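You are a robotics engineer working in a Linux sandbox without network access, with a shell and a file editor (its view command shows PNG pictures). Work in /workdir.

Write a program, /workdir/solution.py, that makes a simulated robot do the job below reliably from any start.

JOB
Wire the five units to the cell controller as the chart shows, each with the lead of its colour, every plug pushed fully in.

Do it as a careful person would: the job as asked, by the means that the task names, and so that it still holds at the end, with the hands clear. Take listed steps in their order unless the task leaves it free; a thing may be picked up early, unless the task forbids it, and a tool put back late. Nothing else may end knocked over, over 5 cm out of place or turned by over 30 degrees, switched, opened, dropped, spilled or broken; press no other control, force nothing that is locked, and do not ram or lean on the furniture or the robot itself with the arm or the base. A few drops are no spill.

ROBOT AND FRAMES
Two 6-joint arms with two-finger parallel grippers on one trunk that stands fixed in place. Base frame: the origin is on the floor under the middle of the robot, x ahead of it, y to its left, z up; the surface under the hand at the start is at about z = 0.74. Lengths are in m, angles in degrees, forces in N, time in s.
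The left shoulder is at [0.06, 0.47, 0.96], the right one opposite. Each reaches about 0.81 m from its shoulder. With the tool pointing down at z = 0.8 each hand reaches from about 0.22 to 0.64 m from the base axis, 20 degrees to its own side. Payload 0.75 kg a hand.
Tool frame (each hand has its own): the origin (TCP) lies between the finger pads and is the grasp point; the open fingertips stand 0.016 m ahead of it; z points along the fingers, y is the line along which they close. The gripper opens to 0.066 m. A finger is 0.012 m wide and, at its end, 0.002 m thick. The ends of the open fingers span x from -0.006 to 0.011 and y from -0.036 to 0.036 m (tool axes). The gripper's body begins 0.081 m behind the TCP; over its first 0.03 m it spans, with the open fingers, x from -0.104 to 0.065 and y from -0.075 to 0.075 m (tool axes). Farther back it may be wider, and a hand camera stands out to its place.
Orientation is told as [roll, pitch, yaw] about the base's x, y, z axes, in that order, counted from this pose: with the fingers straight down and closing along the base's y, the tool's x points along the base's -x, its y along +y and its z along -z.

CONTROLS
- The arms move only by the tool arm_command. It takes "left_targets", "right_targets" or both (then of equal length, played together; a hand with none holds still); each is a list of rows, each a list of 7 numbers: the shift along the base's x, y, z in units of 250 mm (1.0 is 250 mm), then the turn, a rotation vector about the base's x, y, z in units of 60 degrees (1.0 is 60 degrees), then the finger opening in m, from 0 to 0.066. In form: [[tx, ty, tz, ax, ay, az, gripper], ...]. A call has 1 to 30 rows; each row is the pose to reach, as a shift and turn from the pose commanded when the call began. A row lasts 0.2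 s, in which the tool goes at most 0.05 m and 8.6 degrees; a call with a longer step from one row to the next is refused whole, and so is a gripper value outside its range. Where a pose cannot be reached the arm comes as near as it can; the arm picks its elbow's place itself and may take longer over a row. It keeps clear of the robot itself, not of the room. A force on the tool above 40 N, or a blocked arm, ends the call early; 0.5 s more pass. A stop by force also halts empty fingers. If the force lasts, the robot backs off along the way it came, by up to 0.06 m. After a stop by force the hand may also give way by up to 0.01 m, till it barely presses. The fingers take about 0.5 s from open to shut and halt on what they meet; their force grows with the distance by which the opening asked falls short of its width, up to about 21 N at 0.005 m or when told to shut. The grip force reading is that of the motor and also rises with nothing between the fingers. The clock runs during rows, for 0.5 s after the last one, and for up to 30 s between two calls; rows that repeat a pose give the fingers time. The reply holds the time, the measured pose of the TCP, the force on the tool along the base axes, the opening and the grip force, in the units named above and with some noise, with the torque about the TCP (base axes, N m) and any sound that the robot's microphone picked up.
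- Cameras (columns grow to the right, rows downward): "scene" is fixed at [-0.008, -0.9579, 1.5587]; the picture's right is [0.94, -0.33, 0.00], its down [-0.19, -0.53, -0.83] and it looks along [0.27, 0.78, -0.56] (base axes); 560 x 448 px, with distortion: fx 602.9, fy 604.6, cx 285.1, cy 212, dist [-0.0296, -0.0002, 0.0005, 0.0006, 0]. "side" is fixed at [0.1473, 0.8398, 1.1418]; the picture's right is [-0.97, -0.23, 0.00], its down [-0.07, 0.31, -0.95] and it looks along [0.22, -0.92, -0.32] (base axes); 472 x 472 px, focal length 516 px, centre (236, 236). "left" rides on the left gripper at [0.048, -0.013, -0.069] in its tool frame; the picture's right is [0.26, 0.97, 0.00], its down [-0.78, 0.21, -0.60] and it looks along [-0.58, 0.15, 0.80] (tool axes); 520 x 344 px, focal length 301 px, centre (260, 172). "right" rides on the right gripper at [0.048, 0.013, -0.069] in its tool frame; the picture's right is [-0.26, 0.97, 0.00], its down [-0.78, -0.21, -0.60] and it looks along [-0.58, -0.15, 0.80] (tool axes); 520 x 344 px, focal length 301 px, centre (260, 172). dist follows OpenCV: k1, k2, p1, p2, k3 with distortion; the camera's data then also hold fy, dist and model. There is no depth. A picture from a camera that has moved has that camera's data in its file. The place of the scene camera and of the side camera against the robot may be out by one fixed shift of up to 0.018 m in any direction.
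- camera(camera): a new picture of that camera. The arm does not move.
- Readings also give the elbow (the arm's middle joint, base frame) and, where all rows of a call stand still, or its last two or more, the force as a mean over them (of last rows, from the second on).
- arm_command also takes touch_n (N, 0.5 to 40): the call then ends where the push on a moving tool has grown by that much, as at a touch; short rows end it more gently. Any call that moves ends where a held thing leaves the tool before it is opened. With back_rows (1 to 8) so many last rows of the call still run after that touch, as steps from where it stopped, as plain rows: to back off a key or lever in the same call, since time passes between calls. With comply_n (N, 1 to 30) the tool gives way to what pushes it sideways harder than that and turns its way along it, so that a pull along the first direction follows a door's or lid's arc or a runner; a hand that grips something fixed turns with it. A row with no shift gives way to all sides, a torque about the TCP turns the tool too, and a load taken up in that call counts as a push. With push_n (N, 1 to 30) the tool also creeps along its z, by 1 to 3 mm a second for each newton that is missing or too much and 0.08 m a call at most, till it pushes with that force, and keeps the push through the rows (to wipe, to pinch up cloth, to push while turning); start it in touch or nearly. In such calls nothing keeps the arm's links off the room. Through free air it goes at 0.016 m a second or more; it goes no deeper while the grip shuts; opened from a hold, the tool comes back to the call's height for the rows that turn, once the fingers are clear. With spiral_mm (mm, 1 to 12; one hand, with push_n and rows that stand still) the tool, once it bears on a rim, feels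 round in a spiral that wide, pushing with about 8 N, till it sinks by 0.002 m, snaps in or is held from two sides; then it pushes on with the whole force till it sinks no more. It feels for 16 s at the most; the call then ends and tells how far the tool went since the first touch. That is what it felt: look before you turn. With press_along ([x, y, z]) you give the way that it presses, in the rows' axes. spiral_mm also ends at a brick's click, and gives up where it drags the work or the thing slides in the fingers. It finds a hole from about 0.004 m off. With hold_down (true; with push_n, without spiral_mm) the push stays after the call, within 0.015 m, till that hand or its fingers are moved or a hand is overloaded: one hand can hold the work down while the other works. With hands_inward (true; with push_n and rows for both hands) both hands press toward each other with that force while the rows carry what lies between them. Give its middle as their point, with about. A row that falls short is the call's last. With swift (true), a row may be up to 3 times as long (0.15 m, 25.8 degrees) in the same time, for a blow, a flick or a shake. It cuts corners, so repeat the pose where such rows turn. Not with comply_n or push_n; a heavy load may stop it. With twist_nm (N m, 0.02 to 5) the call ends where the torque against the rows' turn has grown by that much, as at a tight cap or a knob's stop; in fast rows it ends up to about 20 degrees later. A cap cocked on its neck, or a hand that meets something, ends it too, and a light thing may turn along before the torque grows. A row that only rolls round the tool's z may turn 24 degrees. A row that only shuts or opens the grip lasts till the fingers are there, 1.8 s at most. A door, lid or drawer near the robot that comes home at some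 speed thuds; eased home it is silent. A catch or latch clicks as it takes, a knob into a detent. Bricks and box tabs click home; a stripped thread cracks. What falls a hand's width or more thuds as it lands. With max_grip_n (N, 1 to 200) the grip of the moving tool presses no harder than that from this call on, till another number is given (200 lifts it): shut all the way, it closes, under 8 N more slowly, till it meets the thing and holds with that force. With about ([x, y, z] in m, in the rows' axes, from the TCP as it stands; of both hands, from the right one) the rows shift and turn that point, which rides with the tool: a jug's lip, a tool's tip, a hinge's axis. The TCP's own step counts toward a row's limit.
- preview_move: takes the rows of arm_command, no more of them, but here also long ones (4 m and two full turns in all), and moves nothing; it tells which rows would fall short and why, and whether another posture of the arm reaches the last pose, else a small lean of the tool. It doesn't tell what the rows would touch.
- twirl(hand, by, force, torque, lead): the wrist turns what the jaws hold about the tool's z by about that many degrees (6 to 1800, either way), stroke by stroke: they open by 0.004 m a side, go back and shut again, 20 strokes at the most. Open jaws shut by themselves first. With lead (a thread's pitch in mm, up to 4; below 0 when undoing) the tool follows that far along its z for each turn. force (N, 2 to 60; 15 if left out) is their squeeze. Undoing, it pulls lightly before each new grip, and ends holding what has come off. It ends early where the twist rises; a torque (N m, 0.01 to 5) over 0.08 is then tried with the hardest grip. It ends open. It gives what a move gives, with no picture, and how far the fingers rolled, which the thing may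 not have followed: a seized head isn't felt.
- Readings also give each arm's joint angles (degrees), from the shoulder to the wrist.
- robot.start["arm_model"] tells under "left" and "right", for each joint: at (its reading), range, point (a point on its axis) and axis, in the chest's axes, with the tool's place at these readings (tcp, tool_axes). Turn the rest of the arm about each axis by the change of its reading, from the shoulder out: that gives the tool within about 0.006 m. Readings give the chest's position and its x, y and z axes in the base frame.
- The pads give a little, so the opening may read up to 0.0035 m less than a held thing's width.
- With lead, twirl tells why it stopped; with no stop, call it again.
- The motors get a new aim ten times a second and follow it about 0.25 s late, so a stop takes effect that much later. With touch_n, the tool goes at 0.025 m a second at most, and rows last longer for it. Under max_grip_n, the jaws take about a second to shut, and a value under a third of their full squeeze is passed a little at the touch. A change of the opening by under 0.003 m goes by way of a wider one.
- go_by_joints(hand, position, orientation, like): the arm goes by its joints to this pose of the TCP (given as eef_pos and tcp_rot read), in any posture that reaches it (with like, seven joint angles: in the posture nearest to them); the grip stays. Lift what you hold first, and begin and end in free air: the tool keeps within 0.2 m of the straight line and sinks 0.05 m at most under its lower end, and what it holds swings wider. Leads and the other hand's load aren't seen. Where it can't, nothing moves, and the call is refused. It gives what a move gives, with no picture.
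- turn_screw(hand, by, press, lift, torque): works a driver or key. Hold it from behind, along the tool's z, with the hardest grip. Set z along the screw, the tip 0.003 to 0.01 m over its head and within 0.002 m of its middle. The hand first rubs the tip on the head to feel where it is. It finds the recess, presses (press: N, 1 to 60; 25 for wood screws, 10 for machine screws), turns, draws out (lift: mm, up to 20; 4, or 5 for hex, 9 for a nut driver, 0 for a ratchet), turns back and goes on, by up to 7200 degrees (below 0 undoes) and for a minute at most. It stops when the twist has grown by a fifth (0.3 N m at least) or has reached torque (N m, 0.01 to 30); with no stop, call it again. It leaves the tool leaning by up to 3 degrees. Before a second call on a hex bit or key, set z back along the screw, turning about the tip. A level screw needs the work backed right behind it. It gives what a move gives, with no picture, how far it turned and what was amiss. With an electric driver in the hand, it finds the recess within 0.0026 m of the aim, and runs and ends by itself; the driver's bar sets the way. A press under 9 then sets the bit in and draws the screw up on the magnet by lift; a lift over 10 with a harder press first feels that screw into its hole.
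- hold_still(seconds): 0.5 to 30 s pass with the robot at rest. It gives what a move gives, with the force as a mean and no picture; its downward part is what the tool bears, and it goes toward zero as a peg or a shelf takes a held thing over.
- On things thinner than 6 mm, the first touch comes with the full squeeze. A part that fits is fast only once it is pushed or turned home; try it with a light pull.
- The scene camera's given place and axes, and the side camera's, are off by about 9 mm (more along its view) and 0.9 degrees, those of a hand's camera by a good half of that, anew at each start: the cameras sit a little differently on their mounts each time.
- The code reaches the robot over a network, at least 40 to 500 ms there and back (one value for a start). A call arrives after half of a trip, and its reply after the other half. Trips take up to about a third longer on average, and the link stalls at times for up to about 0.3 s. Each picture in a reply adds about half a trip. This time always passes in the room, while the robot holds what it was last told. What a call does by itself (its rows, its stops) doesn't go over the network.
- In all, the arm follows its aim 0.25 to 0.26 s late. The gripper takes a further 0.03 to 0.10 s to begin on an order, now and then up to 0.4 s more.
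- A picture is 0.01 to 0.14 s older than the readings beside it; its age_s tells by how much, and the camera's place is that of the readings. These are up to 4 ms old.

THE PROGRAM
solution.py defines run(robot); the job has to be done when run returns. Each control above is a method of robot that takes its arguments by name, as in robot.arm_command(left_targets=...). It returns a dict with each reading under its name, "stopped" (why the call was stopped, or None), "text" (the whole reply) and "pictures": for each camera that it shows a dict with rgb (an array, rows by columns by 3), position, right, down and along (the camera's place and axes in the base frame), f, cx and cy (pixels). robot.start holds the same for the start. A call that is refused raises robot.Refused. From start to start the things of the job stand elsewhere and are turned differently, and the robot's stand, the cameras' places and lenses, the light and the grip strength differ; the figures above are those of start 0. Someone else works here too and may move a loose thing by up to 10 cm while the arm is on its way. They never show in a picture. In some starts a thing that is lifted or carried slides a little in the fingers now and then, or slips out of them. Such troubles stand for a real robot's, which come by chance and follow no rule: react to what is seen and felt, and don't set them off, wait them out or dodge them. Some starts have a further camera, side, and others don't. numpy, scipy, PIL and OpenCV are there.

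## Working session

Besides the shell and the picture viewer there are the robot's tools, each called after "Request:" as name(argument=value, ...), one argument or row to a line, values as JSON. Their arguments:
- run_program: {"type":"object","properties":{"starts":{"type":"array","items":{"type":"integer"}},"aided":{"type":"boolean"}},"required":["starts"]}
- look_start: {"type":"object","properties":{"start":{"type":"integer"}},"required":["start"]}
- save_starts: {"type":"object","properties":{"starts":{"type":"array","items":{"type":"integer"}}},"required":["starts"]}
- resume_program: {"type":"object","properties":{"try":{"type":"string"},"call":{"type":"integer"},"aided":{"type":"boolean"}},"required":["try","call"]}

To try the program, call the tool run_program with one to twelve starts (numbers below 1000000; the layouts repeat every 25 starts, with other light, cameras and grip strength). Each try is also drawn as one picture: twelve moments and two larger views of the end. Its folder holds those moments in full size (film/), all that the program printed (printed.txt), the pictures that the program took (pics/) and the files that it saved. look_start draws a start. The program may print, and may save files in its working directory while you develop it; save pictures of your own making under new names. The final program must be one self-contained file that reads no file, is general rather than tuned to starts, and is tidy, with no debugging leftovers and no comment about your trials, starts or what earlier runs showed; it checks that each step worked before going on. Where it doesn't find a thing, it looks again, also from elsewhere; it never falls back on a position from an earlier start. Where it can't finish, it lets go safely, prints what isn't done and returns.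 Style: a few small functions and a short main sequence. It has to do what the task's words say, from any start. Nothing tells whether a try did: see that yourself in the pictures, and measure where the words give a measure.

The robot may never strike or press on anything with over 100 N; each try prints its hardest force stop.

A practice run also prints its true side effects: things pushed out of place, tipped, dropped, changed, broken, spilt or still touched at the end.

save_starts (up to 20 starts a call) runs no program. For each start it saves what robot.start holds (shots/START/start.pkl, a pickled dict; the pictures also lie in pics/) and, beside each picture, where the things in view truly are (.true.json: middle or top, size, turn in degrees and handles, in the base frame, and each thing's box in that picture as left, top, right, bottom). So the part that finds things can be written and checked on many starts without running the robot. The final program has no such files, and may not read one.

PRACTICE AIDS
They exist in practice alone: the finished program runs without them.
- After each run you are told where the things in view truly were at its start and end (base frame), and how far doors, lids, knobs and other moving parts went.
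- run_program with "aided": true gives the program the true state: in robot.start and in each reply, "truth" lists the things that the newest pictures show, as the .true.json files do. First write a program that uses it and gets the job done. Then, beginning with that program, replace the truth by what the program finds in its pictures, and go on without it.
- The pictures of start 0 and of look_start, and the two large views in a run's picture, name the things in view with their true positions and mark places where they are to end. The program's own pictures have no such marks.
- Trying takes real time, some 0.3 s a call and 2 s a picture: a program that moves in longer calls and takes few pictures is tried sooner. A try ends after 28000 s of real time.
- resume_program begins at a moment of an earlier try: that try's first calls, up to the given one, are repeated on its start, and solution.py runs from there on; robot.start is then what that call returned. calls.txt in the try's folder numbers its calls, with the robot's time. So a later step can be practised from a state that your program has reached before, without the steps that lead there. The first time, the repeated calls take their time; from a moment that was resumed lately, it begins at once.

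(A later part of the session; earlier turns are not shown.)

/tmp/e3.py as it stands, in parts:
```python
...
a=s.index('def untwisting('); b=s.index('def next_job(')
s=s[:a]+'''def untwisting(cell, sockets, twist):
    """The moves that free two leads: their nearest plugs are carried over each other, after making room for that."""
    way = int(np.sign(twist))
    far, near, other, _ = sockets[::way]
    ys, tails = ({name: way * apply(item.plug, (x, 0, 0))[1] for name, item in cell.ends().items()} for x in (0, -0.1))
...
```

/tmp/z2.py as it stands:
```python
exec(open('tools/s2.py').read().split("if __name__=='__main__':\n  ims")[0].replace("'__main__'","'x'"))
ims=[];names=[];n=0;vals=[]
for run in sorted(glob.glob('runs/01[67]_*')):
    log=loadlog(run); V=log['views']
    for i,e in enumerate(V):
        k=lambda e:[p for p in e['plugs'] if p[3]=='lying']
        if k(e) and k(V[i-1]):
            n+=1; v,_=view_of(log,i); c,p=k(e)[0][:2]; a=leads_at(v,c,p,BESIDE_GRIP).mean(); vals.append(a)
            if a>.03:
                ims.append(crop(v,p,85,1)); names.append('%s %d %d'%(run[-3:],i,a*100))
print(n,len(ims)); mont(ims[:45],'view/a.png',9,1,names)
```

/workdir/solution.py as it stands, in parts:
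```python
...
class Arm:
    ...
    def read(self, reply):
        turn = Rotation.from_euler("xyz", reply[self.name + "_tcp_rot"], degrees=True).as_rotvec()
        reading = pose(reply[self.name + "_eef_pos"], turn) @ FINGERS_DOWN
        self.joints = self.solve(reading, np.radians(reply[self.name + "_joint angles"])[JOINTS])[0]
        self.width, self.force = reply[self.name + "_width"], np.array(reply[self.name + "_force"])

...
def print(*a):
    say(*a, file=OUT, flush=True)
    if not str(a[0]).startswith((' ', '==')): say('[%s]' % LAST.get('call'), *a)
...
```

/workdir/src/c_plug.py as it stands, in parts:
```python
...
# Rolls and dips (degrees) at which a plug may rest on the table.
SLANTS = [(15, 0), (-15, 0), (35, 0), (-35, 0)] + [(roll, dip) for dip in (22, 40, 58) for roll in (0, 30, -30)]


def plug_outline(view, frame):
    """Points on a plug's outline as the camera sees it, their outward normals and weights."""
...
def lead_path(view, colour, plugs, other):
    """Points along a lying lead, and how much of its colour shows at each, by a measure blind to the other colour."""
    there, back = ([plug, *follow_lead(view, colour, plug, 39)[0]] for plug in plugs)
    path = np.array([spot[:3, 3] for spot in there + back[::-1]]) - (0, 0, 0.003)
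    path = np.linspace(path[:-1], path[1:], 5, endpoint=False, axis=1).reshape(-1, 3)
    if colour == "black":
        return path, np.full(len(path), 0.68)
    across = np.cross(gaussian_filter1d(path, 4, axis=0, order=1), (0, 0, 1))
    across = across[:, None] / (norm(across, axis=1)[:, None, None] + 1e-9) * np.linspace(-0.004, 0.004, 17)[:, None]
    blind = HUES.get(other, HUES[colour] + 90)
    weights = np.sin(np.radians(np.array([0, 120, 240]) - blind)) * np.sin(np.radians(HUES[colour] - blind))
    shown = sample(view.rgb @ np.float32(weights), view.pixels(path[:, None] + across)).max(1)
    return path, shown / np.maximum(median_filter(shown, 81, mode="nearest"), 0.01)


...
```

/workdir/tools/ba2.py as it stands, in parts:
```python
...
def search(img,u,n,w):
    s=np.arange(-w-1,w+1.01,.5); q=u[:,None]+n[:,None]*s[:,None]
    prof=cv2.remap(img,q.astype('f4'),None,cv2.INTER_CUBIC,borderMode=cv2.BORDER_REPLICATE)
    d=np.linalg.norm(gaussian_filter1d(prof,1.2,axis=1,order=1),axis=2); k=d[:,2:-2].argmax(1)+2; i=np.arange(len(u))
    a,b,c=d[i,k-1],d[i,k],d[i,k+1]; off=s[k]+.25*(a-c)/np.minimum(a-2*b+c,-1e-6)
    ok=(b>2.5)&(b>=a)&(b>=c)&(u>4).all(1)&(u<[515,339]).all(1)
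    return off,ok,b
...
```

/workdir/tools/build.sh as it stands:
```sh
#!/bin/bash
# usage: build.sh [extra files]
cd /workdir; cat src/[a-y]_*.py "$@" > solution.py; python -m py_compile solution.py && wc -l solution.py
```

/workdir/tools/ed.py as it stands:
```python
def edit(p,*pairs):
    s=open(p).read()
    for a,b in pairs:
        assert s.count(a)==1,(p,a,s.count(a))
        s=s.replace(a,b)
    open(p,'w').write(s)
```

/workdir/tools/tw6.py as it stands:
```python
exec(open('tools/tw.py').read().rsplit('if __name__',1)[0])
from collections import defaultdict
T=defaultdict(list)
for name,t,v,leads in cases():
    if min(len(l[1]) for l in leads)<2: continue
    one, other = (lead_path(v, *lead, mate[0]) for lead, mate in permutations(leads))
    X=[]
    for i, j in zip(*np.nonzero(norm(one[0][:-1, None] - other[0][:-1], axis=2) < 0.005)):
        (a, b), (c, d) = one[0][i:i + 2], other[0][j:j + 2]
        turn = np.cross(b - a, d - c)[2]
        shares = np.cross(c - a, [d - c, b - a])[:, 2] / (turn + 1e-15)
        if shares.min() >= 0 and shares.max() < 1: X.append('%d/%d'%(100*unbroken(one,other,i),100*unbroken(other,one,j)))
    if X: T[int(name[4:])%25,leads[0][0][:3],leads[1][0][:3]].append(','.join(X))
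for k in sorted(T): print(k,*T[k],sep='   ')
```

View /workdir/view/a.png

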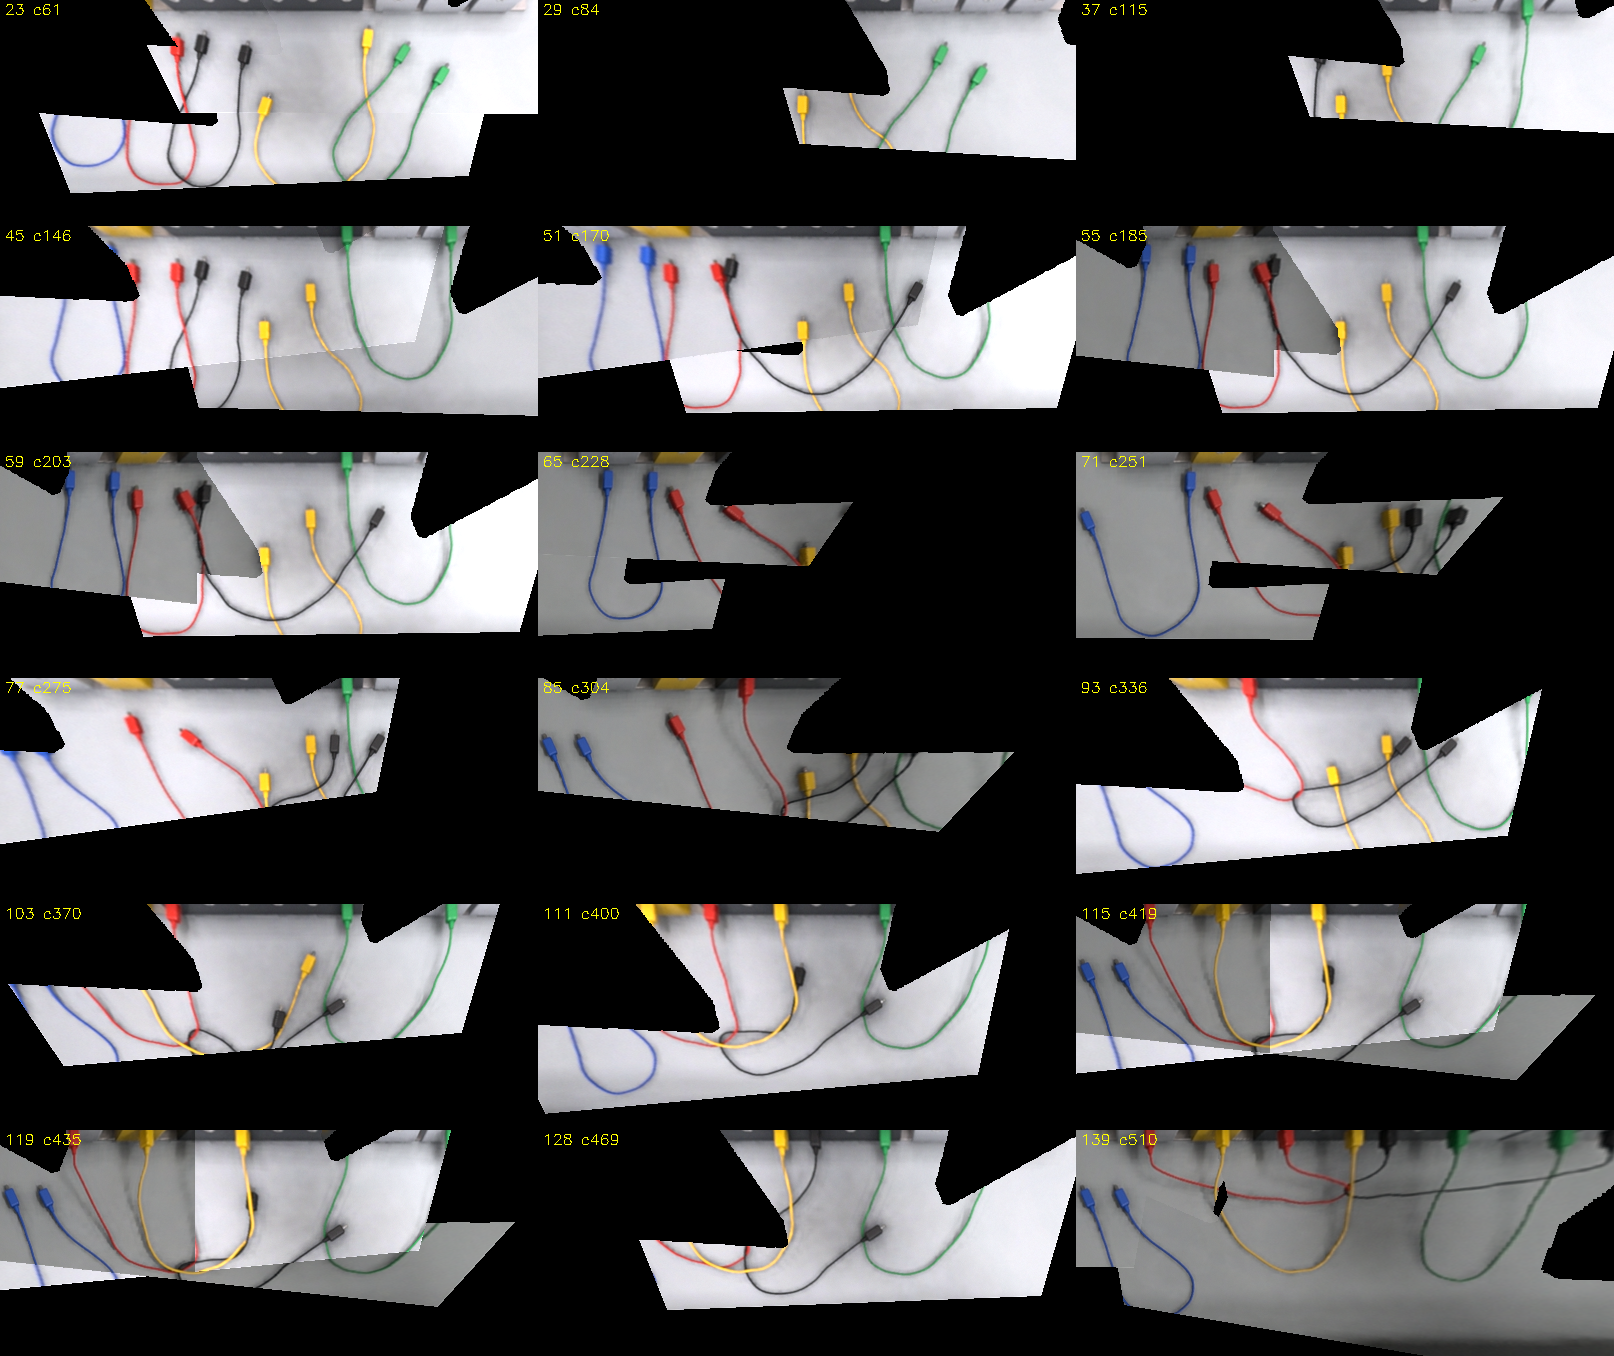

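View /workdir/runs/029_start290/film.png

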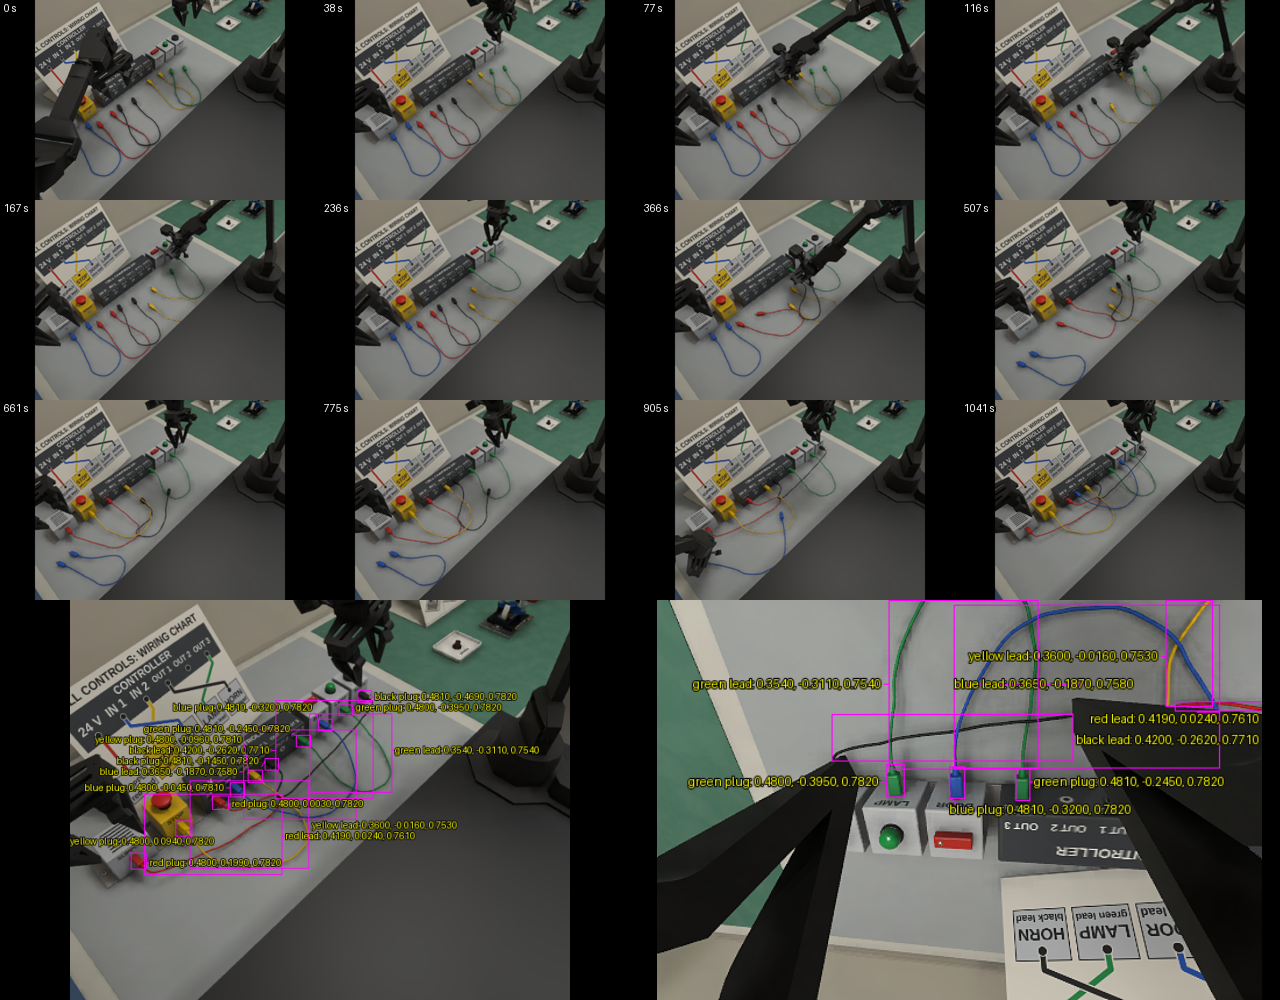

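```bash
cd /workdir && python tools/tw6.py; cat tools/tw.py; cat tools/z2.py
```

```text
exec(open('tools/sl.py').read().split("if __name__")[0])
import re
def cases():
    for f in sorted(glob.glob('runs/0[12]*/log.txt')):
        L=[l for l in open(f) if l.lower().lstrip().startswith('twist')]
        if not L: continue
        try: log=loadlog(f[:-8])
        except Exception: continue
        for l in L:
            m=re.match(r"\s*\w+ (\S+) (\d+) \['(\w+)', '(\w+)'\]",l)
            if not m: continue
            n=int(m[2]); leads=[]
            for c,k in ((m[3],0),(m[4],-1)):
                ps=[]
                for e in log['views'][:n]:
                    for p in e['plugs']:
                        if p[0]==c and p[3]=='survey':
                            same=[q for q in ps if norm(q[1][:3,3]-p[1][:3,3])<.02]
                            if not any(q[2]>p[2] for q in same): ps=[q for q in ps if not any(q is s for s in same)]+[p]
                ps=sorted(sorted(ps,key=lambda p:-p[2])[:2],key=lambda p:p[1][1,3]); leads.append((c,[p[1] for p in (ps if k==0 else ps[::-1])]))
            yield f[5:-8].replace('start',''),float(m[1]),view_of(log,n)[0],leads
if __name__=='__main__':
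    D=[]
    for name,t,v,leads in cases():
        paths=[np.array([spot[:3, 3] for spot in (plug, *follow_lead(v, colour, plug, 74)[0])]) - (0, 0, 0.003) for colour, plug in leads]
        D.append(dict(name=name,t=t,n=v.n,leads=leads,paths=paths))
    pickle.dump(D,open('/tmp/tw.pkl','wb')); print(len(D))
    from collections import defaultdict
    T=defaultdict(list)
    for d in D: T[int(d['name'][4:])%25,d['leads'][0][0][:3],d['leads'][1][0][:3]].append('%d(%d,%d)'%(d['t'],*map(len,d['paths'])))
    for k in sorted(T): print(k,*T[k])
exec(open('tools/sl.py').read().split("if __name__")[0])
ims=[];names=[]
for a in sys.argv[1:]:
    run,n,x,y=a.split(':'); log=loadlog('runs/'+run.replace('_','_start')); v,e=view_of(log,int(n))
    xs=float(x)/1000+np.arange(.07,-.07,-.0003); ys=float(y)/1000+np.arange(.07,-.07,-.0003)
    px=v.pixels(block(xs,ys,[.003])).reshape(len(xs),-1,2)
    ims.append(np.clip(cv2.remap(v.rgb,px.astype(np.float32),None,cv2.INTER_CUBIC)[...,::-1]*150,0,255).astype('u1')); names.append(a)
mont(ims,'view/a.png',3,1,names)Traceback (most recent call last):
  File "/workdir/tools/tw6.py", line 4, in <module>
    for name,t,v,leads in cases():
                          ~~~~~^^
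  File "<string>", line 21, in cases
  File "<string>", line 6, in view_of
IndexError: list index out of range
```

```bash
cd /workdir && sed -i "s#runs/0\[12\]\*/log.txt')):#runs/0*/log.txt')):\n        if f[5:8]<'028': continue#; s#float(m\[1\])#(None if m[1]=='None' else float(m[1]))#" tools/tw.py && python tools/tw6.py; python tools/z2.py 029_290:14:-170:140 029_290:14:-290:150
```

```text
(0, 'bla', 'yel')   68/41,68/102
(1, 'bla', 'yel')   68/41
(1, 'red', 'bla')   102/68,97/68
(2, 'blu', 'red')   11/103,92/33
(2, 'red', 'bla')   15/68,96/68
(3, 'bla', 'yel')   68/47,68/21
(3, 'blu', 'red')   102/69,117/54
(4, 'blu', 'red')   97/36,3/103
(4, 'yel', 'gre')   100/-1,41/79
(5, 'red', 'bla')   111/68,111/68
(5, 'yel', 'gre')   100/-5,100/-5
(6, 'bla', 'yel')   68/106
(6, 'red', 'bla')   41/68,39/68
(8, 'yel', 'gre')   69/13,69/13
(9, 'bla', 'yel')   68/48,68/23
(9, 'blu', 'red')   102/58,23/92
(11, 'blu', 'red')   33/104
(12, 'bla', 'yel')   68/102,68/41
(13, 'blu', 'red')   12/97,98/22
(14, 'bla', 'yel')   68/92,68/97
(15, 'red', 'bla')   107/68,70/68
(15, 'yel', 'gre')   49/75,42/87
(16, 'red', 'bla')   5/68,15/68
(17, 'bla', 'yel')   68/113,68/101
(17, 'blu', 'red')   40/102,77/61
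(18, 'bla', 'yel')   68/101
(18, 'blu', 'red')   100/54,21/103
(19, 'bla', 'yel')   68/97,68/86,68/107,68/50
(20, 'blu', 'red')   15/101,18/103   22/103,31/108
(20, 'yel', 'gre')   102/-3,104/12   98/11,100/17
(21, 'red', 'bla')   97/68
(21, 'yel', 'gre')   26/86,27/94
(22, 'blu', 'red')   99/55,30/105
(23, 'blu', 'red')   21/97,29/88
(23, 'red', 'bla')   101/68,96/68,94/68
(24, 'bla', 'yel')   68/101,68/112   68/106,68/92,68/92,68/108
(24, 'blu', 'red')   94/60,35/104,91/36,91/50   95/56,36/104,89/41,101/57
(24, 'yel', 'gre')   80/-104,80/-104   95/-1
```

View /workdir/view/a.png

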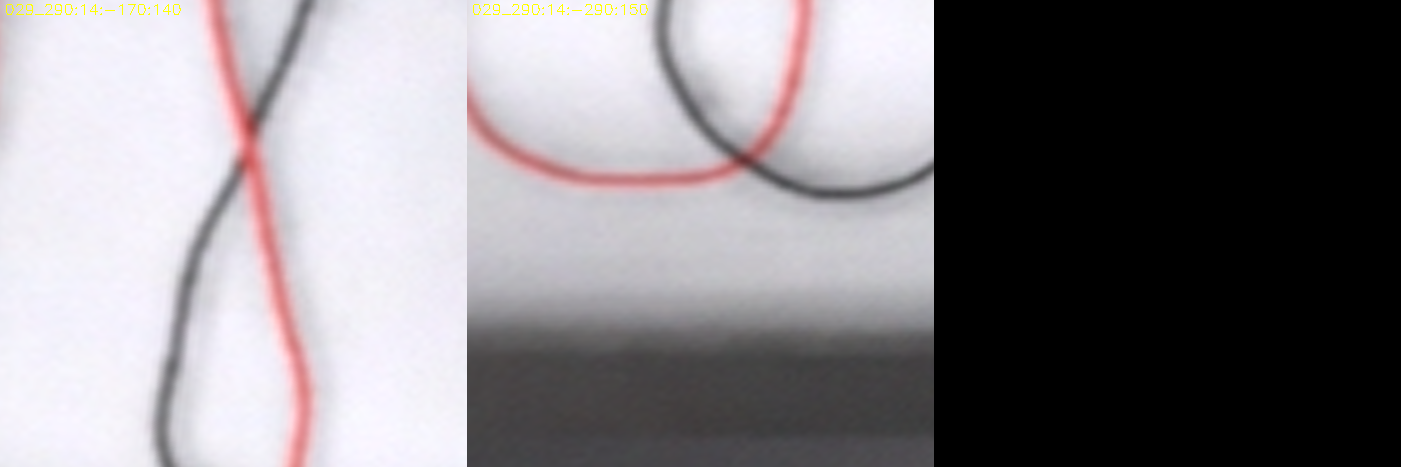

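```bash
cd /workdir && cat > /tmp/e.py <<'EOF'
exec(open('tools/ed.py').read())
edit('src/c_plug.py',
 ('''        return path, np.full(len(path), 0.68)
''','''        return path, np.full(len(path), OVER_BLACK)
'''),
 ('''for dip in (22, 40, 58) for roll in (0, 30, -30)]
''','''for dip in (22, 40, 58) for roll in (0, 30, -30)]
# A lead that passes over the black one keeps at least this share of its colour there.
OVER_BLACK = 0.78
'''))
EOF
python /tmp/e.py && tools/build.sh && python - <<'EOF'
import ast,re
s=open('/workdir/solution.py').read(); t=ast.parse(s)
names=set()
for n in t.body:
    if isinstance(n,(ast.FunctionDef,ast.ClassDef)): names.add(n.name)
    if isinstance(n,ast.ClassDef): names|={m.name for m in n.body if isinstance(m,ast.FunctionDef)}
    if isinstance(n,ast.Assign): names|={x.id for tg in n.targets for x in ast.walk(tg) if isinstance(x,ast.Name)}
    if isinstance(n,(ast.Import,ast.ImportFrom)): names|={a.asname or a.name for a in n.names}
print('unused',[k for k in names if len(re.findall(r'\b'+k+r'\b',s))<2])
for f in ast.walk(t):
    if isinstance(f,ast.FunctionDef):
        loads={x.id for x in ast.walk(f) if isinstance(x,ast.Name) and isinstance(x.ctx,ast.Load)}
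        st={x.id for x in ast.walk(f) if isinstance(x,ast.Name) and isinstance(x.ctx,ast.Store)}|{a.arg for a in f.args.args}
        u=st-loads-{'_','self'}
        if u: print(f.name,u)
print('longest',sorted(((f.end_lineno-f.lineno+1,f.name) for f in ast.walk(t) if isinstance(f,ast.FunctionDef)),reverse=True)[:8])
print('maxline',max(map(len,s.splitlines())))
print([l for l in s.splitlines() if re.search(r'open\(|pickle|truth|print\(|start \d|trial',l)])
EOF
mkdir -p old/v30 && cp -r src/* old/v30/ && ls old | tail -4
```

```text
1826 solution.py
unused ['run']
longest [(30, 'fit_equipment'), (29, 'free_spot'), (24, 'pick'), (23, 'wire_all'), (23, 'move'), (23, 'lying_plugs'), (21, 'next_job'), (21, 'find_chart')]
maxline 120
['            print("Trying again:", trouble)', '        print("Not done:", trouble)']
v26
v28
v29
v30
```

Request:
run_program(
  starts=[300,301,302,303,304,305,306,307,308,309,310,315],
)

```text
start 300: the program ran to its end; ended at 994 s after 596 calls; force stops 0; side effects: none; picture: runs/030_start300/film.png
truly, at the start (base frame, m): blue lead middle [0.335, 0.336, 0.743]; blue plug middle [0.468, 0.364, 0.747], turned -93.0 degrees; blue plug middle [0.464, 0.294, 0.747], turned -93.0 degrees; red lead middle [0.285, 0.129, 0.743]; red plug middle [0.397, 0.206, 0.747], turned -70.0 degrees; red plug middle [0.421, 0.14, 0.747], turned -70.0 degrees; black lead middle [0.319, 0.011, 0.743]; black plug middle [0.446, 0.06, 0.747], turned -83.0 degrees; black plug middle [0.454, -0.009, 0.747], turned -88.0 degrees; yellow lead middle [0.334, -0.071, 0.743]; yellow plug middle [0.47, -0.067, 0.747], turned -102.0 degrees; yellow plug middle [0.454, -0.135, 0.747], turned -103.0 degrees; green lead middle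 [0.319, -0.281, 0.743]; green plug middle [0.441, -0.22, 0.747], turned -79.0 degrees; green plug middle [0.455, -0.289, 0.747], turned -79.0 degrees; wiring chart middle [0.722, -0.021, 0.873], turned -94.0 degrees
truly, at the end (base frame, m): blue lead middle [0.365, -0.026, 0.757]; blue plug middle [0.48, 0.105, 0.782], turned -91.0 degrees; blue plug middle [0.48, -0.17, 0.781], turned -90.0 degrees; red lead middle [0.355, 0.247, 0.756]; red plug middle [0.48, 0.35, 0.781], turned -91.0 degrees; red plug middle [0.481, 0.155, 0.782], turned -90.0 degrees; black lead middle [0.375, -0.158, 0.759]; black plug middle [0.48, 0.005, 0.782], turned -89.0 degrees; black plug middle [0.481, -0.32, 0.781], turned -90.0 degrees; yellow lead middle [0.355, 0.144, 0.757]; yellow plug middle [0.48, 0.245, 0.781], turned -90.0 degrees; yellow plug middle [0.481, 0.055, 0.781], turned -90.0 degrees; green lead middle [0.353, -0.164, 0.753]; green plug middle [0.48, -0.095, 0.781], turned -89.0 degrees; green plug middle [0.48, -0.245, 0.781], turned -90.0 degrees
truly, parts that move: brown mailer right inner wall turns from 90 (shut) to 0 (open) degrees: 0 at the start, 0 to 0 on the way, 0 at the end

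start 301: the program ran to its end; ended at 727 s after 550 calls; force stops 0; side effects: none; picture: runs/030_start301/film.png
truly, at the start (base frame, m): blue lead middle [0.27, 0.347, 0.743]; blue plug middle [0.391, 0.408, 0.747], turned -78.0 degrees; blue plug middle [0.406, 0.339, 0.747], turned -78.0 degrees; red lead middle [0.292, 0.141, 0.744]; red plug middle [0.412, 0.207, 0.747], turned -71.0 degrees; red plug middle [0.428, 0.139, 0.747], turned -74.0 degrees; black lead middle [0.27, 0.053, 0.743]; black plug middle [0.406, 0.043, 0.747], turned -104.0 degrees; black plug middle [0.384, -0.023, 0.747], turned -110.0 degrees; yellow lead middle [0.332, 0.003, 0.743]; yellow plug middle [0.467, -0.029, 0.747], turned -116.0 degrees; yellow plug middle [0.432, -0.089, 0.747], turned -118.0 degrees; green lead middle [0.323, -0.169, 0.743]; green plug middle [0.458, -0.187, 0.747], turned -113.0 degrees; green plug middle [0.431, -0.252, 0.747], turned -113.0 degrees
truly, at the end (base frame, m): blue lead middle [0.364, -0.027, 0.757]; blue plug middle [0.481, 0.105, 0.781], turned -90.0 degrees; blue plug middle [0.48, -0.17, 0.781], turned -90.0 degrees; red lead middle [0.355, 0.246, 0.756]; red plug middle [0.48, 0.35, 0.781], turned -90.0 degrees; red plug middle [0.48, 0.155, 0.781], turned -90.0 degrees; black lead middle [0.376, -0.157, 0.759]; black plug middle [0.481, 0.005, 0.782], turned -90.0 degrees; black plug middle [0.48, -0.32, 0.781], turned -89.0 degrees; yellow lead middle [0.355, 0.158, 0.755]; yellow plug middle [0.48, 0.245, 0.781], turned -90.0 degrees; yellow plug middle [0.48, 0.055, 0.781], turned -91.0 degrees; green lead middle [0.353, -0.178, 0.754]; green plug middle [0.48, -0.095, 0.781], turned -89.0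 degrees; green plug middle [0.48, -0.245, 0.781], turned -89.0 degrees
truly, parts that move: brown mailer right inner wall turns from 90 (shut) to 0 (open) degrees: 0 at the start, 0 to 0 on the way, 0 at the end

start 302: the program ran to its end; ended at 886 s after 634 calls; force stops 0; side effects: none; picture: runs/030_start302/film.png
truly, at the start (base frame, m): blue lead middle [0.273, 0.205, 0.743]; blue plug middle [0.378, 0.292, 0.747], turned -64.0 degrees; blue plug middle [0.407, 0.227, 0.747], turned -66.0 degrees; red lead middle [0.298, 0.117, 0.744]; red plug middle [0.446, 0.175, 0.747], turned -79.0 degrees; red plug middle [0.406, 0.101, 0.747], turned -69.0 degrees; black lead middle [0.35, 0.016, 0.743]; black plug middle [0.484, 0.029, 0.747], turned -91.0 degrees; black plug middle [0.477, -0.038, 0.747], turned -104.0 degrees; yellow lead middle [0.321, -0.187, 0.743]; yellow plug middle [0.456, -0.167, 0.747], turned -97.0 degrees; yellow plug middle [0.448, -0.236, 0.747], turned -97.0 degrees; green lead middle [0.302, -0.386, 0.743]; green plug middle [0.422, -0.32, 0.747], turned -76.0 degrees; green plug middle [0.438, -0.388, 0.747], turned -76.0 degrees
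truly, at the end (base frame, m): blue lead middle [0.415, -0.075, 0.757]; blue plug middle [0.53, 0.055, 0.781], turned -89.0 degrees; blue plug middle [0.53, -0.22, 0.781], turned -90.0 degrees; red lead middle [0.405, 0.211, 0.756]; red plug middle [0.531, 0.3, 0.782], turned -90.0 degrees; red plug middle [0.53, 0.105, 0.781], turned -91.0 degrees; black lead middle [0.426, -0.207, 0.759]; black plug middle [0.531, -0.045, 0.782], turned -91.0 degrees; black plug middle [0.531, -0.37, 0.782], turned -90.0 degrees; yellow lead middle [0.405, 0.095, 0.755]; yellow plug middle [0.53, 0.195, 0.781], turned -90.0 degrees; yellow plug middle [0.53, 0.005, 0.781], turned -89.0 degrees; green lead middle [0.403, -0.214, 0.753]; green plug middle [0.53, -0.145, 0.781], turned -89.0 degrees; green plug middle [0.53, -0.295, 0.781], turned -89.0 degrees

start 303: the program ran to its end; ended at 676 s after 510 calls; force stops 0; side effects: none; picture: runs/030_start303/film.png
truly, at the start (base frame, m): blue lead middle [0.31, 0.21, 0.744]; blue plug middle [0.429, 0.275, 0.747], turned -76.0 degrees; blue plug middle [0.446, 0.208, 0.747], turned -78.0 degrees; red lead middle [0.336, 0.151, 0.743]; red plug middle [0.468, 0.116, 0.747], turned -120.0 degrees; red plug middle [0.432, 0.055, 0.747], turned -119.0 degrees; black lead middle [0.385, -0.117, 0.744]; black plug middle [0.499, -0.047, 0.747], turned -71.0 degrees; black plug middle [0.521, -0.113, 0.747], turned -71.0 degrees; yellow lead middle [0.275, -0.107, 0.742]; yellow plug middle [0.406, -0.07, 0.747], turned -89.0 degrees; yellow plug middle [0.407, -0.14, 0.747], turned -89.0 degrees; green lead middle [0.338, -0.448, 0.743]; green plug middle [0.422, -0.34, 0.747], turned -53.0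 degrees; green plug middle [0.464, -0.397, 0.747], turned -53.0 degrees; wiring chart middle [0.76, 0.036, 0.873], turned -82.0 degrees
truly, at the end (base frame, m): blue lead middle [0.416, -0.124, 0.757]; blue plug middle [0.53, 0.005, 0.781], turned -91.0 degrees; blue plug middle [0.531, -0.27, 0.781], turned -90.0 degrees; red lead middle [0.405, 0.146, 0.756]; red plug middle [0.53, 0.25, 0.781], turned -90.0 degrees; red plug middle [0.53, 0.055, 0.781], turned -91.0 degrees; black lead middle [0.431, -0.253, 0.773]; black plug middle [0.53, -0.095, 0.782], turned 91.0 degrees; black plug middle [0.531, -0.42, 0.782], turned 90.0 degrees; yellow lead middle [0.405, 0.057, 0.755]; yellow plug middle [0.53, 0.145, 0.782], turned -90.0 degrees; yellow plug middle [0.53, -0.045, 0.781], turned -89.0 degrees; green lead middle [0.403, -0.264, 0.754]; green plug middle [0.53, -0.195, 0.781], turned -90.0 degrees; green plug middle [0.53, -0.345, 0.781], turned -89.0 degrees
Trying again: the yellow plug could not be gripped

start 304: the program ran to its end; ended at 936 s after 593 calls; force stops 0; side effects: none; picture: runs/030_start304/film.png
truly, at the start (base frame, m): blue lead middle [0.345, 0.177, 0.743]; blue plug middle [0.443, 0.272, 0.747], turned -63.0 degrees; blue plug middle [0.477, 0.211, 0.748], turned -62.0 degrees; red lead middle [0.354, 0.148, 0.743]; red plug middle [0.49, 0.152, 0.747], turned -102.0 degrees; red plug middle [0.474, 0.083, 0.747], turned -102.0 degrees; black lead middle [0.32, -0.049, 0.743]; black plug middle [0.455, -0.03, 0.747], turned -97.0 degrees; black plug middle [0.447, -0.1, 0.747], turned -97.0 degrees; yellow lead middle [0.332, -0.197, 0.743]; yellow plug middle [0.455, -0.14, 0.747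], turned -80.0 degrees; yellow plug middle [0.467, -0.209, 0.748], turned -79.0 degrees; green lead middle [0.369, -0.264, 0.743]; green plug middle [0.505, -0.284, 0.747], turned -114.0 degrees; green plug middle [0.476, -0.348, 0.747], turned -113.0 degrees
truly, at the end (base frame, m): blue lead middle [0.415, -0.077, 0.757]; blue plug middle [0.53, 0.055, 0.781], turned -90.0 degrees; blue plug middle [0.53, -0.22, 0.781], turned -89.0 degrees; red lead middle [0.405, 0.203, 0.756]; red plug middle [0.531, 0.3, 0.782], turned -90.0 degrees; red plug middle [0.53, 0.105, 0.781], turned -91.0 degrees; black lead middle [0.426, -0.207, 0.759]; black plug middle [0.531, -0.045, 0.782], turned -90.0 degrees; black plug middle [0.531, -0.37, 0.782], turned -89.0 degrees; yellow lead middle [0.406, 0.087, 0.756]; yellow plug middle [0.531, 0.195, 0.782], turned -91.0 degrees; yellow plug middle [0.53, 0.005, 0.781], turned 87.0 degrees; green lead middle [0.403, -0.214, 0.753]; green plug middle [0.53, -0.145, 0.781], turned -89.0 degrees; green plug middle [0.53, -0.295, 0.781], turned -89.0 degrees
truly, parts that move: brown mailer right inner wall turns from 90 (shut) to 0 (open) degrees: 0 at the start, 0 to 0 on the way, 0 at the end

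start 305: the program ran to its end; ended at 825 s after 489 calls; force stops 0; side effects: none; picture: runs/030_start305/film.png
truly, at the start (base frame, m): blue lead middle [0.316, 0.312, 0.743]; blue plug middle [0.447, 0.276, 0.747], turned -120.0 degrees; blue plug middle [0.412, 0.215, 0.747], turned -120.0 degrees; red lead middle [0.334, 0.035, 0.744]; red plug middle [0.467, 0.07, 0.747], turned -92.0 degrees; red plug middle [0.465, 0.0, 0.747], turned -93.0 degrees; black lead middle [0.344, -0.043, 0.743]; black plug middle [0.474, -0.081, 0.747], turned -120.0 degrees; black plug middle [0.438, -0.141, 0.747], turned -121.0 degrees; yellow lead middle [0.369, -0.185, 0.743]; yellow plug middle [0.508, -0.169, 0.747], turned -94.0 degrees; yellow plug middle [0.491, -0.239, 0.747], turned -94.0 degrees; green lead middle [0.388, -0.306, 0.743]; green plug middle [0.522, -0.326, 0.747], turned -111.0 degrees; green plug middle [0.495, -0.39, 0.747], turned -114.0 degrees; wiring chart middle [0.727, -0.09, 0.873], turned -90.0 degrees
truly, at the end (base frame, m): blue lead middle [0.415, -0.13, 0.757]; blue plug middle [0.531, 0.005, 0.782], turned -90.0 degrees; blue plug middle [0.53, -0.27, 0.781], turned -90.0 degrees; red lead middle [0.405, 0.158, 0.757]; red plug middle [0.531, 0.25, 0.782], turned -90.0 degrees; red plug middle [0.531, 0.055, 0.782], turned -90.0 degrees; black lead middle [0.426, -0.257, 0.76]; black plug middle [0.53, -0.095, 0.782], turned -89.0 degrees; black plug middle [0.531, -0.42, 0.782], turned -90.0 degrees; yellow lead middle [0.404, 0.054, 0.756]; yellow plug middle [0.53, 0.145, 0.781], turned -90.0 degrees; yellow plug middle [0.53, -0.045, 0.781], turned -90.0 degrees; green lead middle [0.403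, -0.264, 0.754]; green plug middle [0.53, -0.195, 0.782], turned -89.0 degrees; green plug middle [0.53, -0.345, 0.781], turned -89.0 degrees
truly, parts that move: brown mailer right inner wall turns from 90 (shut) to 0 (open) degrees: 0 at the start, 0 to 0 on the way, 0 at the end

start 306: the program ran to its end; ended at 1044 s after 629 calls; force stops 0; side effects: none; picture: runs/030_start306/film.png
truly, at the start (base frame, m): blue lead middle [0.3, 0.402, 0.743]; blue plug middle [0.436, 0.402, 0.747], turned -105.0 degrees; blue plug middle [0.418, 0.335, 0.747], turned -105.0 degrees; red lead middle [0.365, 0.149, 0.743]; red plug middle [0.461, 0.245, 0.747], turned -59.0 degrees; red plug middle [0.496, 0.187, 0.747], turned -64.0 degrees; black lead middle [0.373, 0.081, 0.744]; black plug middle [0.508, 0.102, 0.747], turned -98.0 degrees; black plug middle [0.5, 0.032, 0.747], turned -96.0 degrees; yellow lead middle [0.3, 0.029, 0.744]; yellow plug middle [0.427, 0.073, 0.747], turned -85.0 degrees; yellow plug middle [0.436, 0.004, 0.747], turned -87.0 degrees; green lead middle [0.383, -0.087, 0.743]; green plug middle [0.519, -0.078, 0.747], turned -101.0 degrees; green plug middle [0.505, -0.147, 0.747], turned -101.0 degrees
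truly, at the end (base frame, m): blue lead middle [0.415, 0.024, 0.758]; blue plug middle [0.531, 0.155, 0.781], turned -122.0 degrees; blue plug middle [0.53, -0.12, 0.781], turned -90.0 degrees; red lead middle [0.405, 0.295, 0.756]; red plug middle [0.531, 0.4, 0.781], turned -90.0 degrees; red plug middle [0.53, 0.205, 0.781], turned -90.0 degrees; black lead middle [0.425, -0.107, 0.759]; black plug middle [0.53, 0.055, 0.782], turned -90.0 degrees; black plug middle [0.53, -0.27, 0.782], turned -89.0 degrees; yellow lead middle [0.405, 0.214, 0.757]; yellow plug middle [0.53, 0.295, 0.781], turned -90.0 degrees; yellow plug middle [0.53, 0.105, 0.781], turned 56.0 degrees; green lead middle [0.404, -0.111, 0.754]; green plug middle [0.531, -0.045, 0.782], turned -89.0 degrees; green plug middle [0.53, -0.195, 0.781], turned -90.0 degrees
Trying again: the yellow plug lies the other way round
Trying again: the yellow plug lies the other way round
Trying again: the yellow plug lies the other way round
Trying again: the yellow plug had to be moved by its lead
Trying again: the yellow plug is not where it was
Trying again: the yellow plug hangs nose down

start 307: the program ran to its end; ended at 684 s after 530 calls; force stops 0; side effects: none; picture: runs/030_start307/film.png
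truly, at the start (base frame, m): blue lead middle [0.293, 0.273, 0.743]; blue plug middle [0.426, 0.302, 0.747], turned -92.0 degrees; blue plug middle [0.423, 0.232, 0.747], turned -93.0 degrees; red lead middle [0.28, 0.124, 0.743]; red plug middle [0.412, 0.162, 0.747], turned -88.0 degrees; red plug middle [0.412, 0.092, 0.748], turned -89.0 degrees; black lead middle [0.351, 0.026, 0.743]; black plug middle [0.485, 0.008, 0.747], turned -114.0 degrees; black plug middle [0.458, -0.056, 0.747], turned -116.0 degrees; yellow lead middle [0.326, -0.218, 0.743]; yellow plug middle [0.456, -0.179, 0.747], turned -88.0 degrees; yellow plug middle [0.458, -0.249, 0.747], turned -88.0 degrees; green lead middle [0.274, -0.382, 0.743]; green plug middle [0.383, -0.299, 0.747], turned -67.0 degrees; green plug middle [0.409, -0.364, 0.747], turned -67.0 degrees
truly, at the end (base frame, m): blue lead middle [0.414, -0.08, 0.757]; blue plug middle [0.53, 0.055, 0.781], turned -90.0 degrees; blue plug middle [0.53, -0.22, 0.781], turned -90.0 degrees; red lead middle [0.405, 0.196, 0.756]; red plug middle [0.53, 0.3, 0.781], turned -90.0 degrees; red plug middle [0.53, 0.105, 0.781], turned -90.0 degrees; black lead middle [0.426, -0.207, 0.759]; black plug middle [0.531, -0.045, 0.782], turned -91.0 degrees; black plug middle [0.53, -0.37, 0.781], turned -90.0 degrees; yellow lead middle [0.405, 0.092, 0.756]; yellow plug middle [0.53, 0.195, 0.781], turned -90.0 degrees; yellow plug middle [0.53, 0.005, 0.782], turned -88.0 degrees; green lead middle [0.404, -0.232, 0.754]; green plug middle [0.53, -0.145, 0.781], turned -90.0 degrees; green plug middle [0.53, -0.295, 0.781], turned -90.0 degrees

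start 308: the program ran to its end; ended at 1000 s after 651 calls; force stops 0; side effects: none; picture: runs/030_start308/film.png
truly, at the start (base frame, m): blue lead middle [0.312, 0.369, 0.743]; blue plug middle [0.447, 0.351, 0.747], turned -113.0 degrees; blue plug middle [0.42, 0.286, 0.747], turned -113.0 degrees; red lead middle [0.298, 0.202, 0.743]; red plug middle [0.431, 0.232, 0.747], turned -92.0 degrees; red plug middle [0.429, 0.162, 0.747], turned -92.0 degrees; black lead middle [0.374, 0.095, 0.743]; black plug middle [0.517, 0.108, 0.747], turned -120.0 degrees; black plug middle [0.482, 0.047, 0.747], turned -120.0 degrees; yellow lead middle [0.376, -0.086, 0.743]; yellow plug middle [0.489, -0.009, 0.747], turned -70.0 degrees; yellow plug middle [0.513, -0.075, 0.747], turned -71.0 degrees; green lead middle [0.361, -0.205, 0.743]; green plug middle [0.496, -0.184, 0.747], turned -96.0 degrees; green plug middle [0.488, -0.254, 0.747], turned -96.0 degrees
truly, at the end (base frame, m): blue lead middle [0.415, -0.028, 0.758]; blue plug middle [0.529, 0.105, 0.782], turned -91.0 degrees; blue plug middle [0.53, -0.171, 0.782], turned -87.0 degrees; red lead middle [0.405, 0.247, 0.756]; red plug middle [0.531, 0.35, 0.782], turned -90.0 degrees; red plug middle [0.53, 0.155, 0.782], turned -91.0 degrees; black lead middle [0.428, -0.169, 0.758]; black plug middle [0.53, 0.004, 0.782], turned -86.0 degrees; black plug middle [0.53, -0.32, 0.783], turned -89.0 degrees; yellow lead middle [0.406, 0.156, 0.755]; yellow plug middle [0.53, 0.245, 0.782], turned -91.0 degrees; yellow plug middle [0.531, 0.055, 0.782], turned -91.0 degrees; green lead middle [0.404, -0.18, 0.754]; green plug middle [0.53, -0.096, 0.782], turned -88.0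 degrees; green plug middle [0.53, -0.246, 0.781], turned -88.0 degrees
truly, parts that move: brown mailer right inner wall turns from 90 (shut) to 0 (open) degrees: 0 at the start, 0 to 0 on the way, 0 at the end

start 309: the program ran to its end; ended at 811 s after 594 calls; force stops 0; side effects: none; picture: runs/030_start309/film.png
truly, at the start (base frame, m): blue lead middle [0.293, 0.323, 0.743]; blue plug middle [0.397, 0.413, 0.747], turned -65.0 degrees; blue plug middle [0.426, 0.349, 0.747], turned -66.0 degrees; red lead middle [0.288, 0.249, 0.743]; red plug middle [0.423, 0.231, 0.747], turned -111.0 degrees; red plug middle [0.397, 0.166, 0.747], turned -112.0 degrees; black lead middle [0.276, 0.002, 0.744]; black plug middle [0.381, 0.09, 0.747], turned -66.0 degrees; black plug middle [0.409, 0.025, 0.748], turned -64.0 degrees; yellow lead middle [0.278, -0.025, 0.743]; yellow plug middle [0.42, -0.021, 0.747], turned -104.0 degrees; yellow plug middle [0.39, -0.087, 0.747], turned -98.0 degrees; green lead middle [0.284, -0.167, 0.743]; green plug middle [0.42, -0.176, 0.747], turned -109.0 degrees; green plug middle [0.397, -0.242, 0.747], turned -109.0 degrees
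truly, at the end (base frame, m): blue lead middle [0.365, 0.023, 0.758]; blue plug middle [0.48, 0.155, 0.782], turned -117.0 degrees; blue plug middle [0.48, -0.12, 0.781], turned -90.0 degrees; red lead middle [0.355, 0.309, 0.756]; red plug middle [0.48, 0.4, 0.781], turned -90.0 degrees; red plug middle [0.48, 0.205, 0.781], turned -91.0 degrees; black lead middle [0.376, -0.106, 0.759]; black plug middle [0.481, 0.055, 0.782], turned -90.0 degrees; black plug middle [0.481, -0.27, 0.782], turned -90.0 degrees; yellow lead middle [0.355, 0.195, 0.756]; yellow plug middle [0.48, 0.295, 0.781], turned -90.0 degrees; yellow plug middle [0.48, 0.105, 0.781], turned -90.0 degrees; green lead middle [0.353, -0.11, 0.754]; green plug middle [0.48, -0.045, 0.781], turned -90.0 degrees; green plug middle [0.48, -0.195, 0.781], turned -90.0 degrees
truly, parts that move: brown mailer right inner wall turns from 90 (shut) to 0 (open) degrees: 0 at the start, 0 to 0 on the way, 0 at the end

start 310: the program ran to its end; ended at 901 s after 577 calls; force stops 0; side effects: none; picture: runs/030_start310/film.png
truly, at the start (base frame, m): blue lead middle [0.278, 0.19, 0.744]; blue plug middle [0.355, 0.307, 0.747], turned -51.0 degrees; blue plug middle [0.401, 0.242, 0.748], turned -42.0 degrees; red lead middle [0.357, 0.128, 0.743]; red plug middle [0.489, 0.166, 0.747], turned -89.0 degrees; red plug middle [0.489, 0.096, 0.747], turned -89.0 degrees; black lead middle [0.364, -0.001, 0.743]; black plug middle [0.5, 0.008, 0.747], turned -101.0 degrees; black plug middle [0.486, -0.061, 0.747], turned -101.0 degrees; yellow lead middle [0.378, -0.167, 0.746]; yellow plug middle [0.512, -0.182, 0.747], turned -113.0 degrees; yellow plug middle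 [0.485, -0.246, 0.747], turned -113.0 degrees; green lead middle [0.286, -0.257, 0.743]; green plug middle [0.42, -0.232, 0.747], turned -94.0 degrees; green plug middle [0.415, -0.301, 0.747], turned -94.0 degrees
truly, at the end (base frame, m): blue lead middle [0.456, -0.039, 0.776]; blue plug middle [0.53, 0.055, 0.781], turned -90.0 degrees; blue plug middle [0.53, -0.22, 0.781], turned 9.0 degrees; red lead middle [0.454, 0.146, 0.77]; red plug middle [0.531, 0.299, 0.782], turned -88.0 degrees; red plug middle [0.53, 0.106, 0.782], turned -92.0 degrees; black lead middle [0.425, -0.208, 0.76]; black plug middle [0.53, -0.045, 0.781], turned -90.0 degrees; black plug middle [0.531, -0.37, 0.782], turned -90.0 degrees; yellow lead middle [0.42, 0.056, 0.759]; yellow plug middle [0.531, 0.195, 0.782], turned -91.0 degrees; yellow plug middle [0.53, 0.005, 0.781], turned -89.0 degrees; green lead middle [0.403, -0.233, 0.754]; green plug middle [0.53, -0.145, 0.781], turned -89.0 degrees; green plug middle [0.53, -0.295, 0.781], turned -89.0 degrees
truly, parts that move: brown mailer right inner wall turns from 90 (shut) to 0 (open) degrees: 0 at the start, 0 to 0 on the way, 0 at the end

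start 315: the program ran to its end; ended at 1036 s after 612 calls; force stops 0; side effects: none; picture: runs/030_start315/film.png
truly, at the start (base frame, m): blue lead middle [0.335, 0.169, 0.743]; blue plug middle [0.467, 0.2, 0.747], turned -92.0 degrees; blue plug middle [0.465, 0.13, 0.747], turned -92.0 degrees; red lead middle [0.305, 0.055, 0.743]; red plug middle [0.437, 0.093, 0.747], turned -88.0 degrees; red plug middle [0.438, 0.023, 0.747], turned -91.0 degrees; black lead middle [0.306, -0.02, 0.743]; black plug middle [0.442, -0.015, 0.747], turned -103.0 degrees; black plug middle [0.426, -0.083, 0.747], turned -104.0 degrees; yellow lead middle [0.322, -0.236, 0.743]; yellow plug middle [0.456, -0.208, 0.747], turned -94.0 degrees; yellow plug middle [0.45, -0.277, 0.747], turned -99.0 degrees; green lead middle [0.298, -0.293, 0.744]; green plug middle [0.427, -0.332, 0.747], turned -121.0 degrees; green plug middle [0.393, -0.393, 0.747], turned -121.0 degrees; wiring chart middle [0.709, -0.045, 0.873], turned -78.0 degrees
truly, at the end (base frame, m): blue lead middle [0.365, -0.186, 0.757]; blue plug middle [0.48, -0.045, 0.781], turned -90.0 degrees; blue plug middle [0.48, -0.32, 0.781], turned -90.0 degrees; red lead middle [0.357, 0.093, 0.755]; red plug middle [0.48, 0.2, 0.781], turned -90.0 degrees; red plug middle [0.48, 0.005, 0.781], turned -90.0 degrees; black lead middle [0.376, -0.307, 0.76]; black plug middle [0.481, -0.145, 0.782], turned -89.0 degrees; black plug middle [0.481, -0.47, 0.782], turned -90.0 degrees; yellow lead middle [0.355, 0.003, 0.755]; yellow plug middle [0.48, 0.095, 0.781], turned -90.0 degrees; yellow plug middle [0.48, -0.095, 0.781], turned -89.0 degrees; green lead middle [0.353,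 -0.329, 0.754]; green plug middle [0.48, -0.245, 0.781], turned -89.0 degrees; green plug middle [0.48, -0.395, 0.781], turned -89.0 degrees
truly, parts that move: brown mailer right inner wall turns from 90 (shut) to 0 (open) degrees: 0 at the start, 0 to 0 on the way, 0 at the end
```

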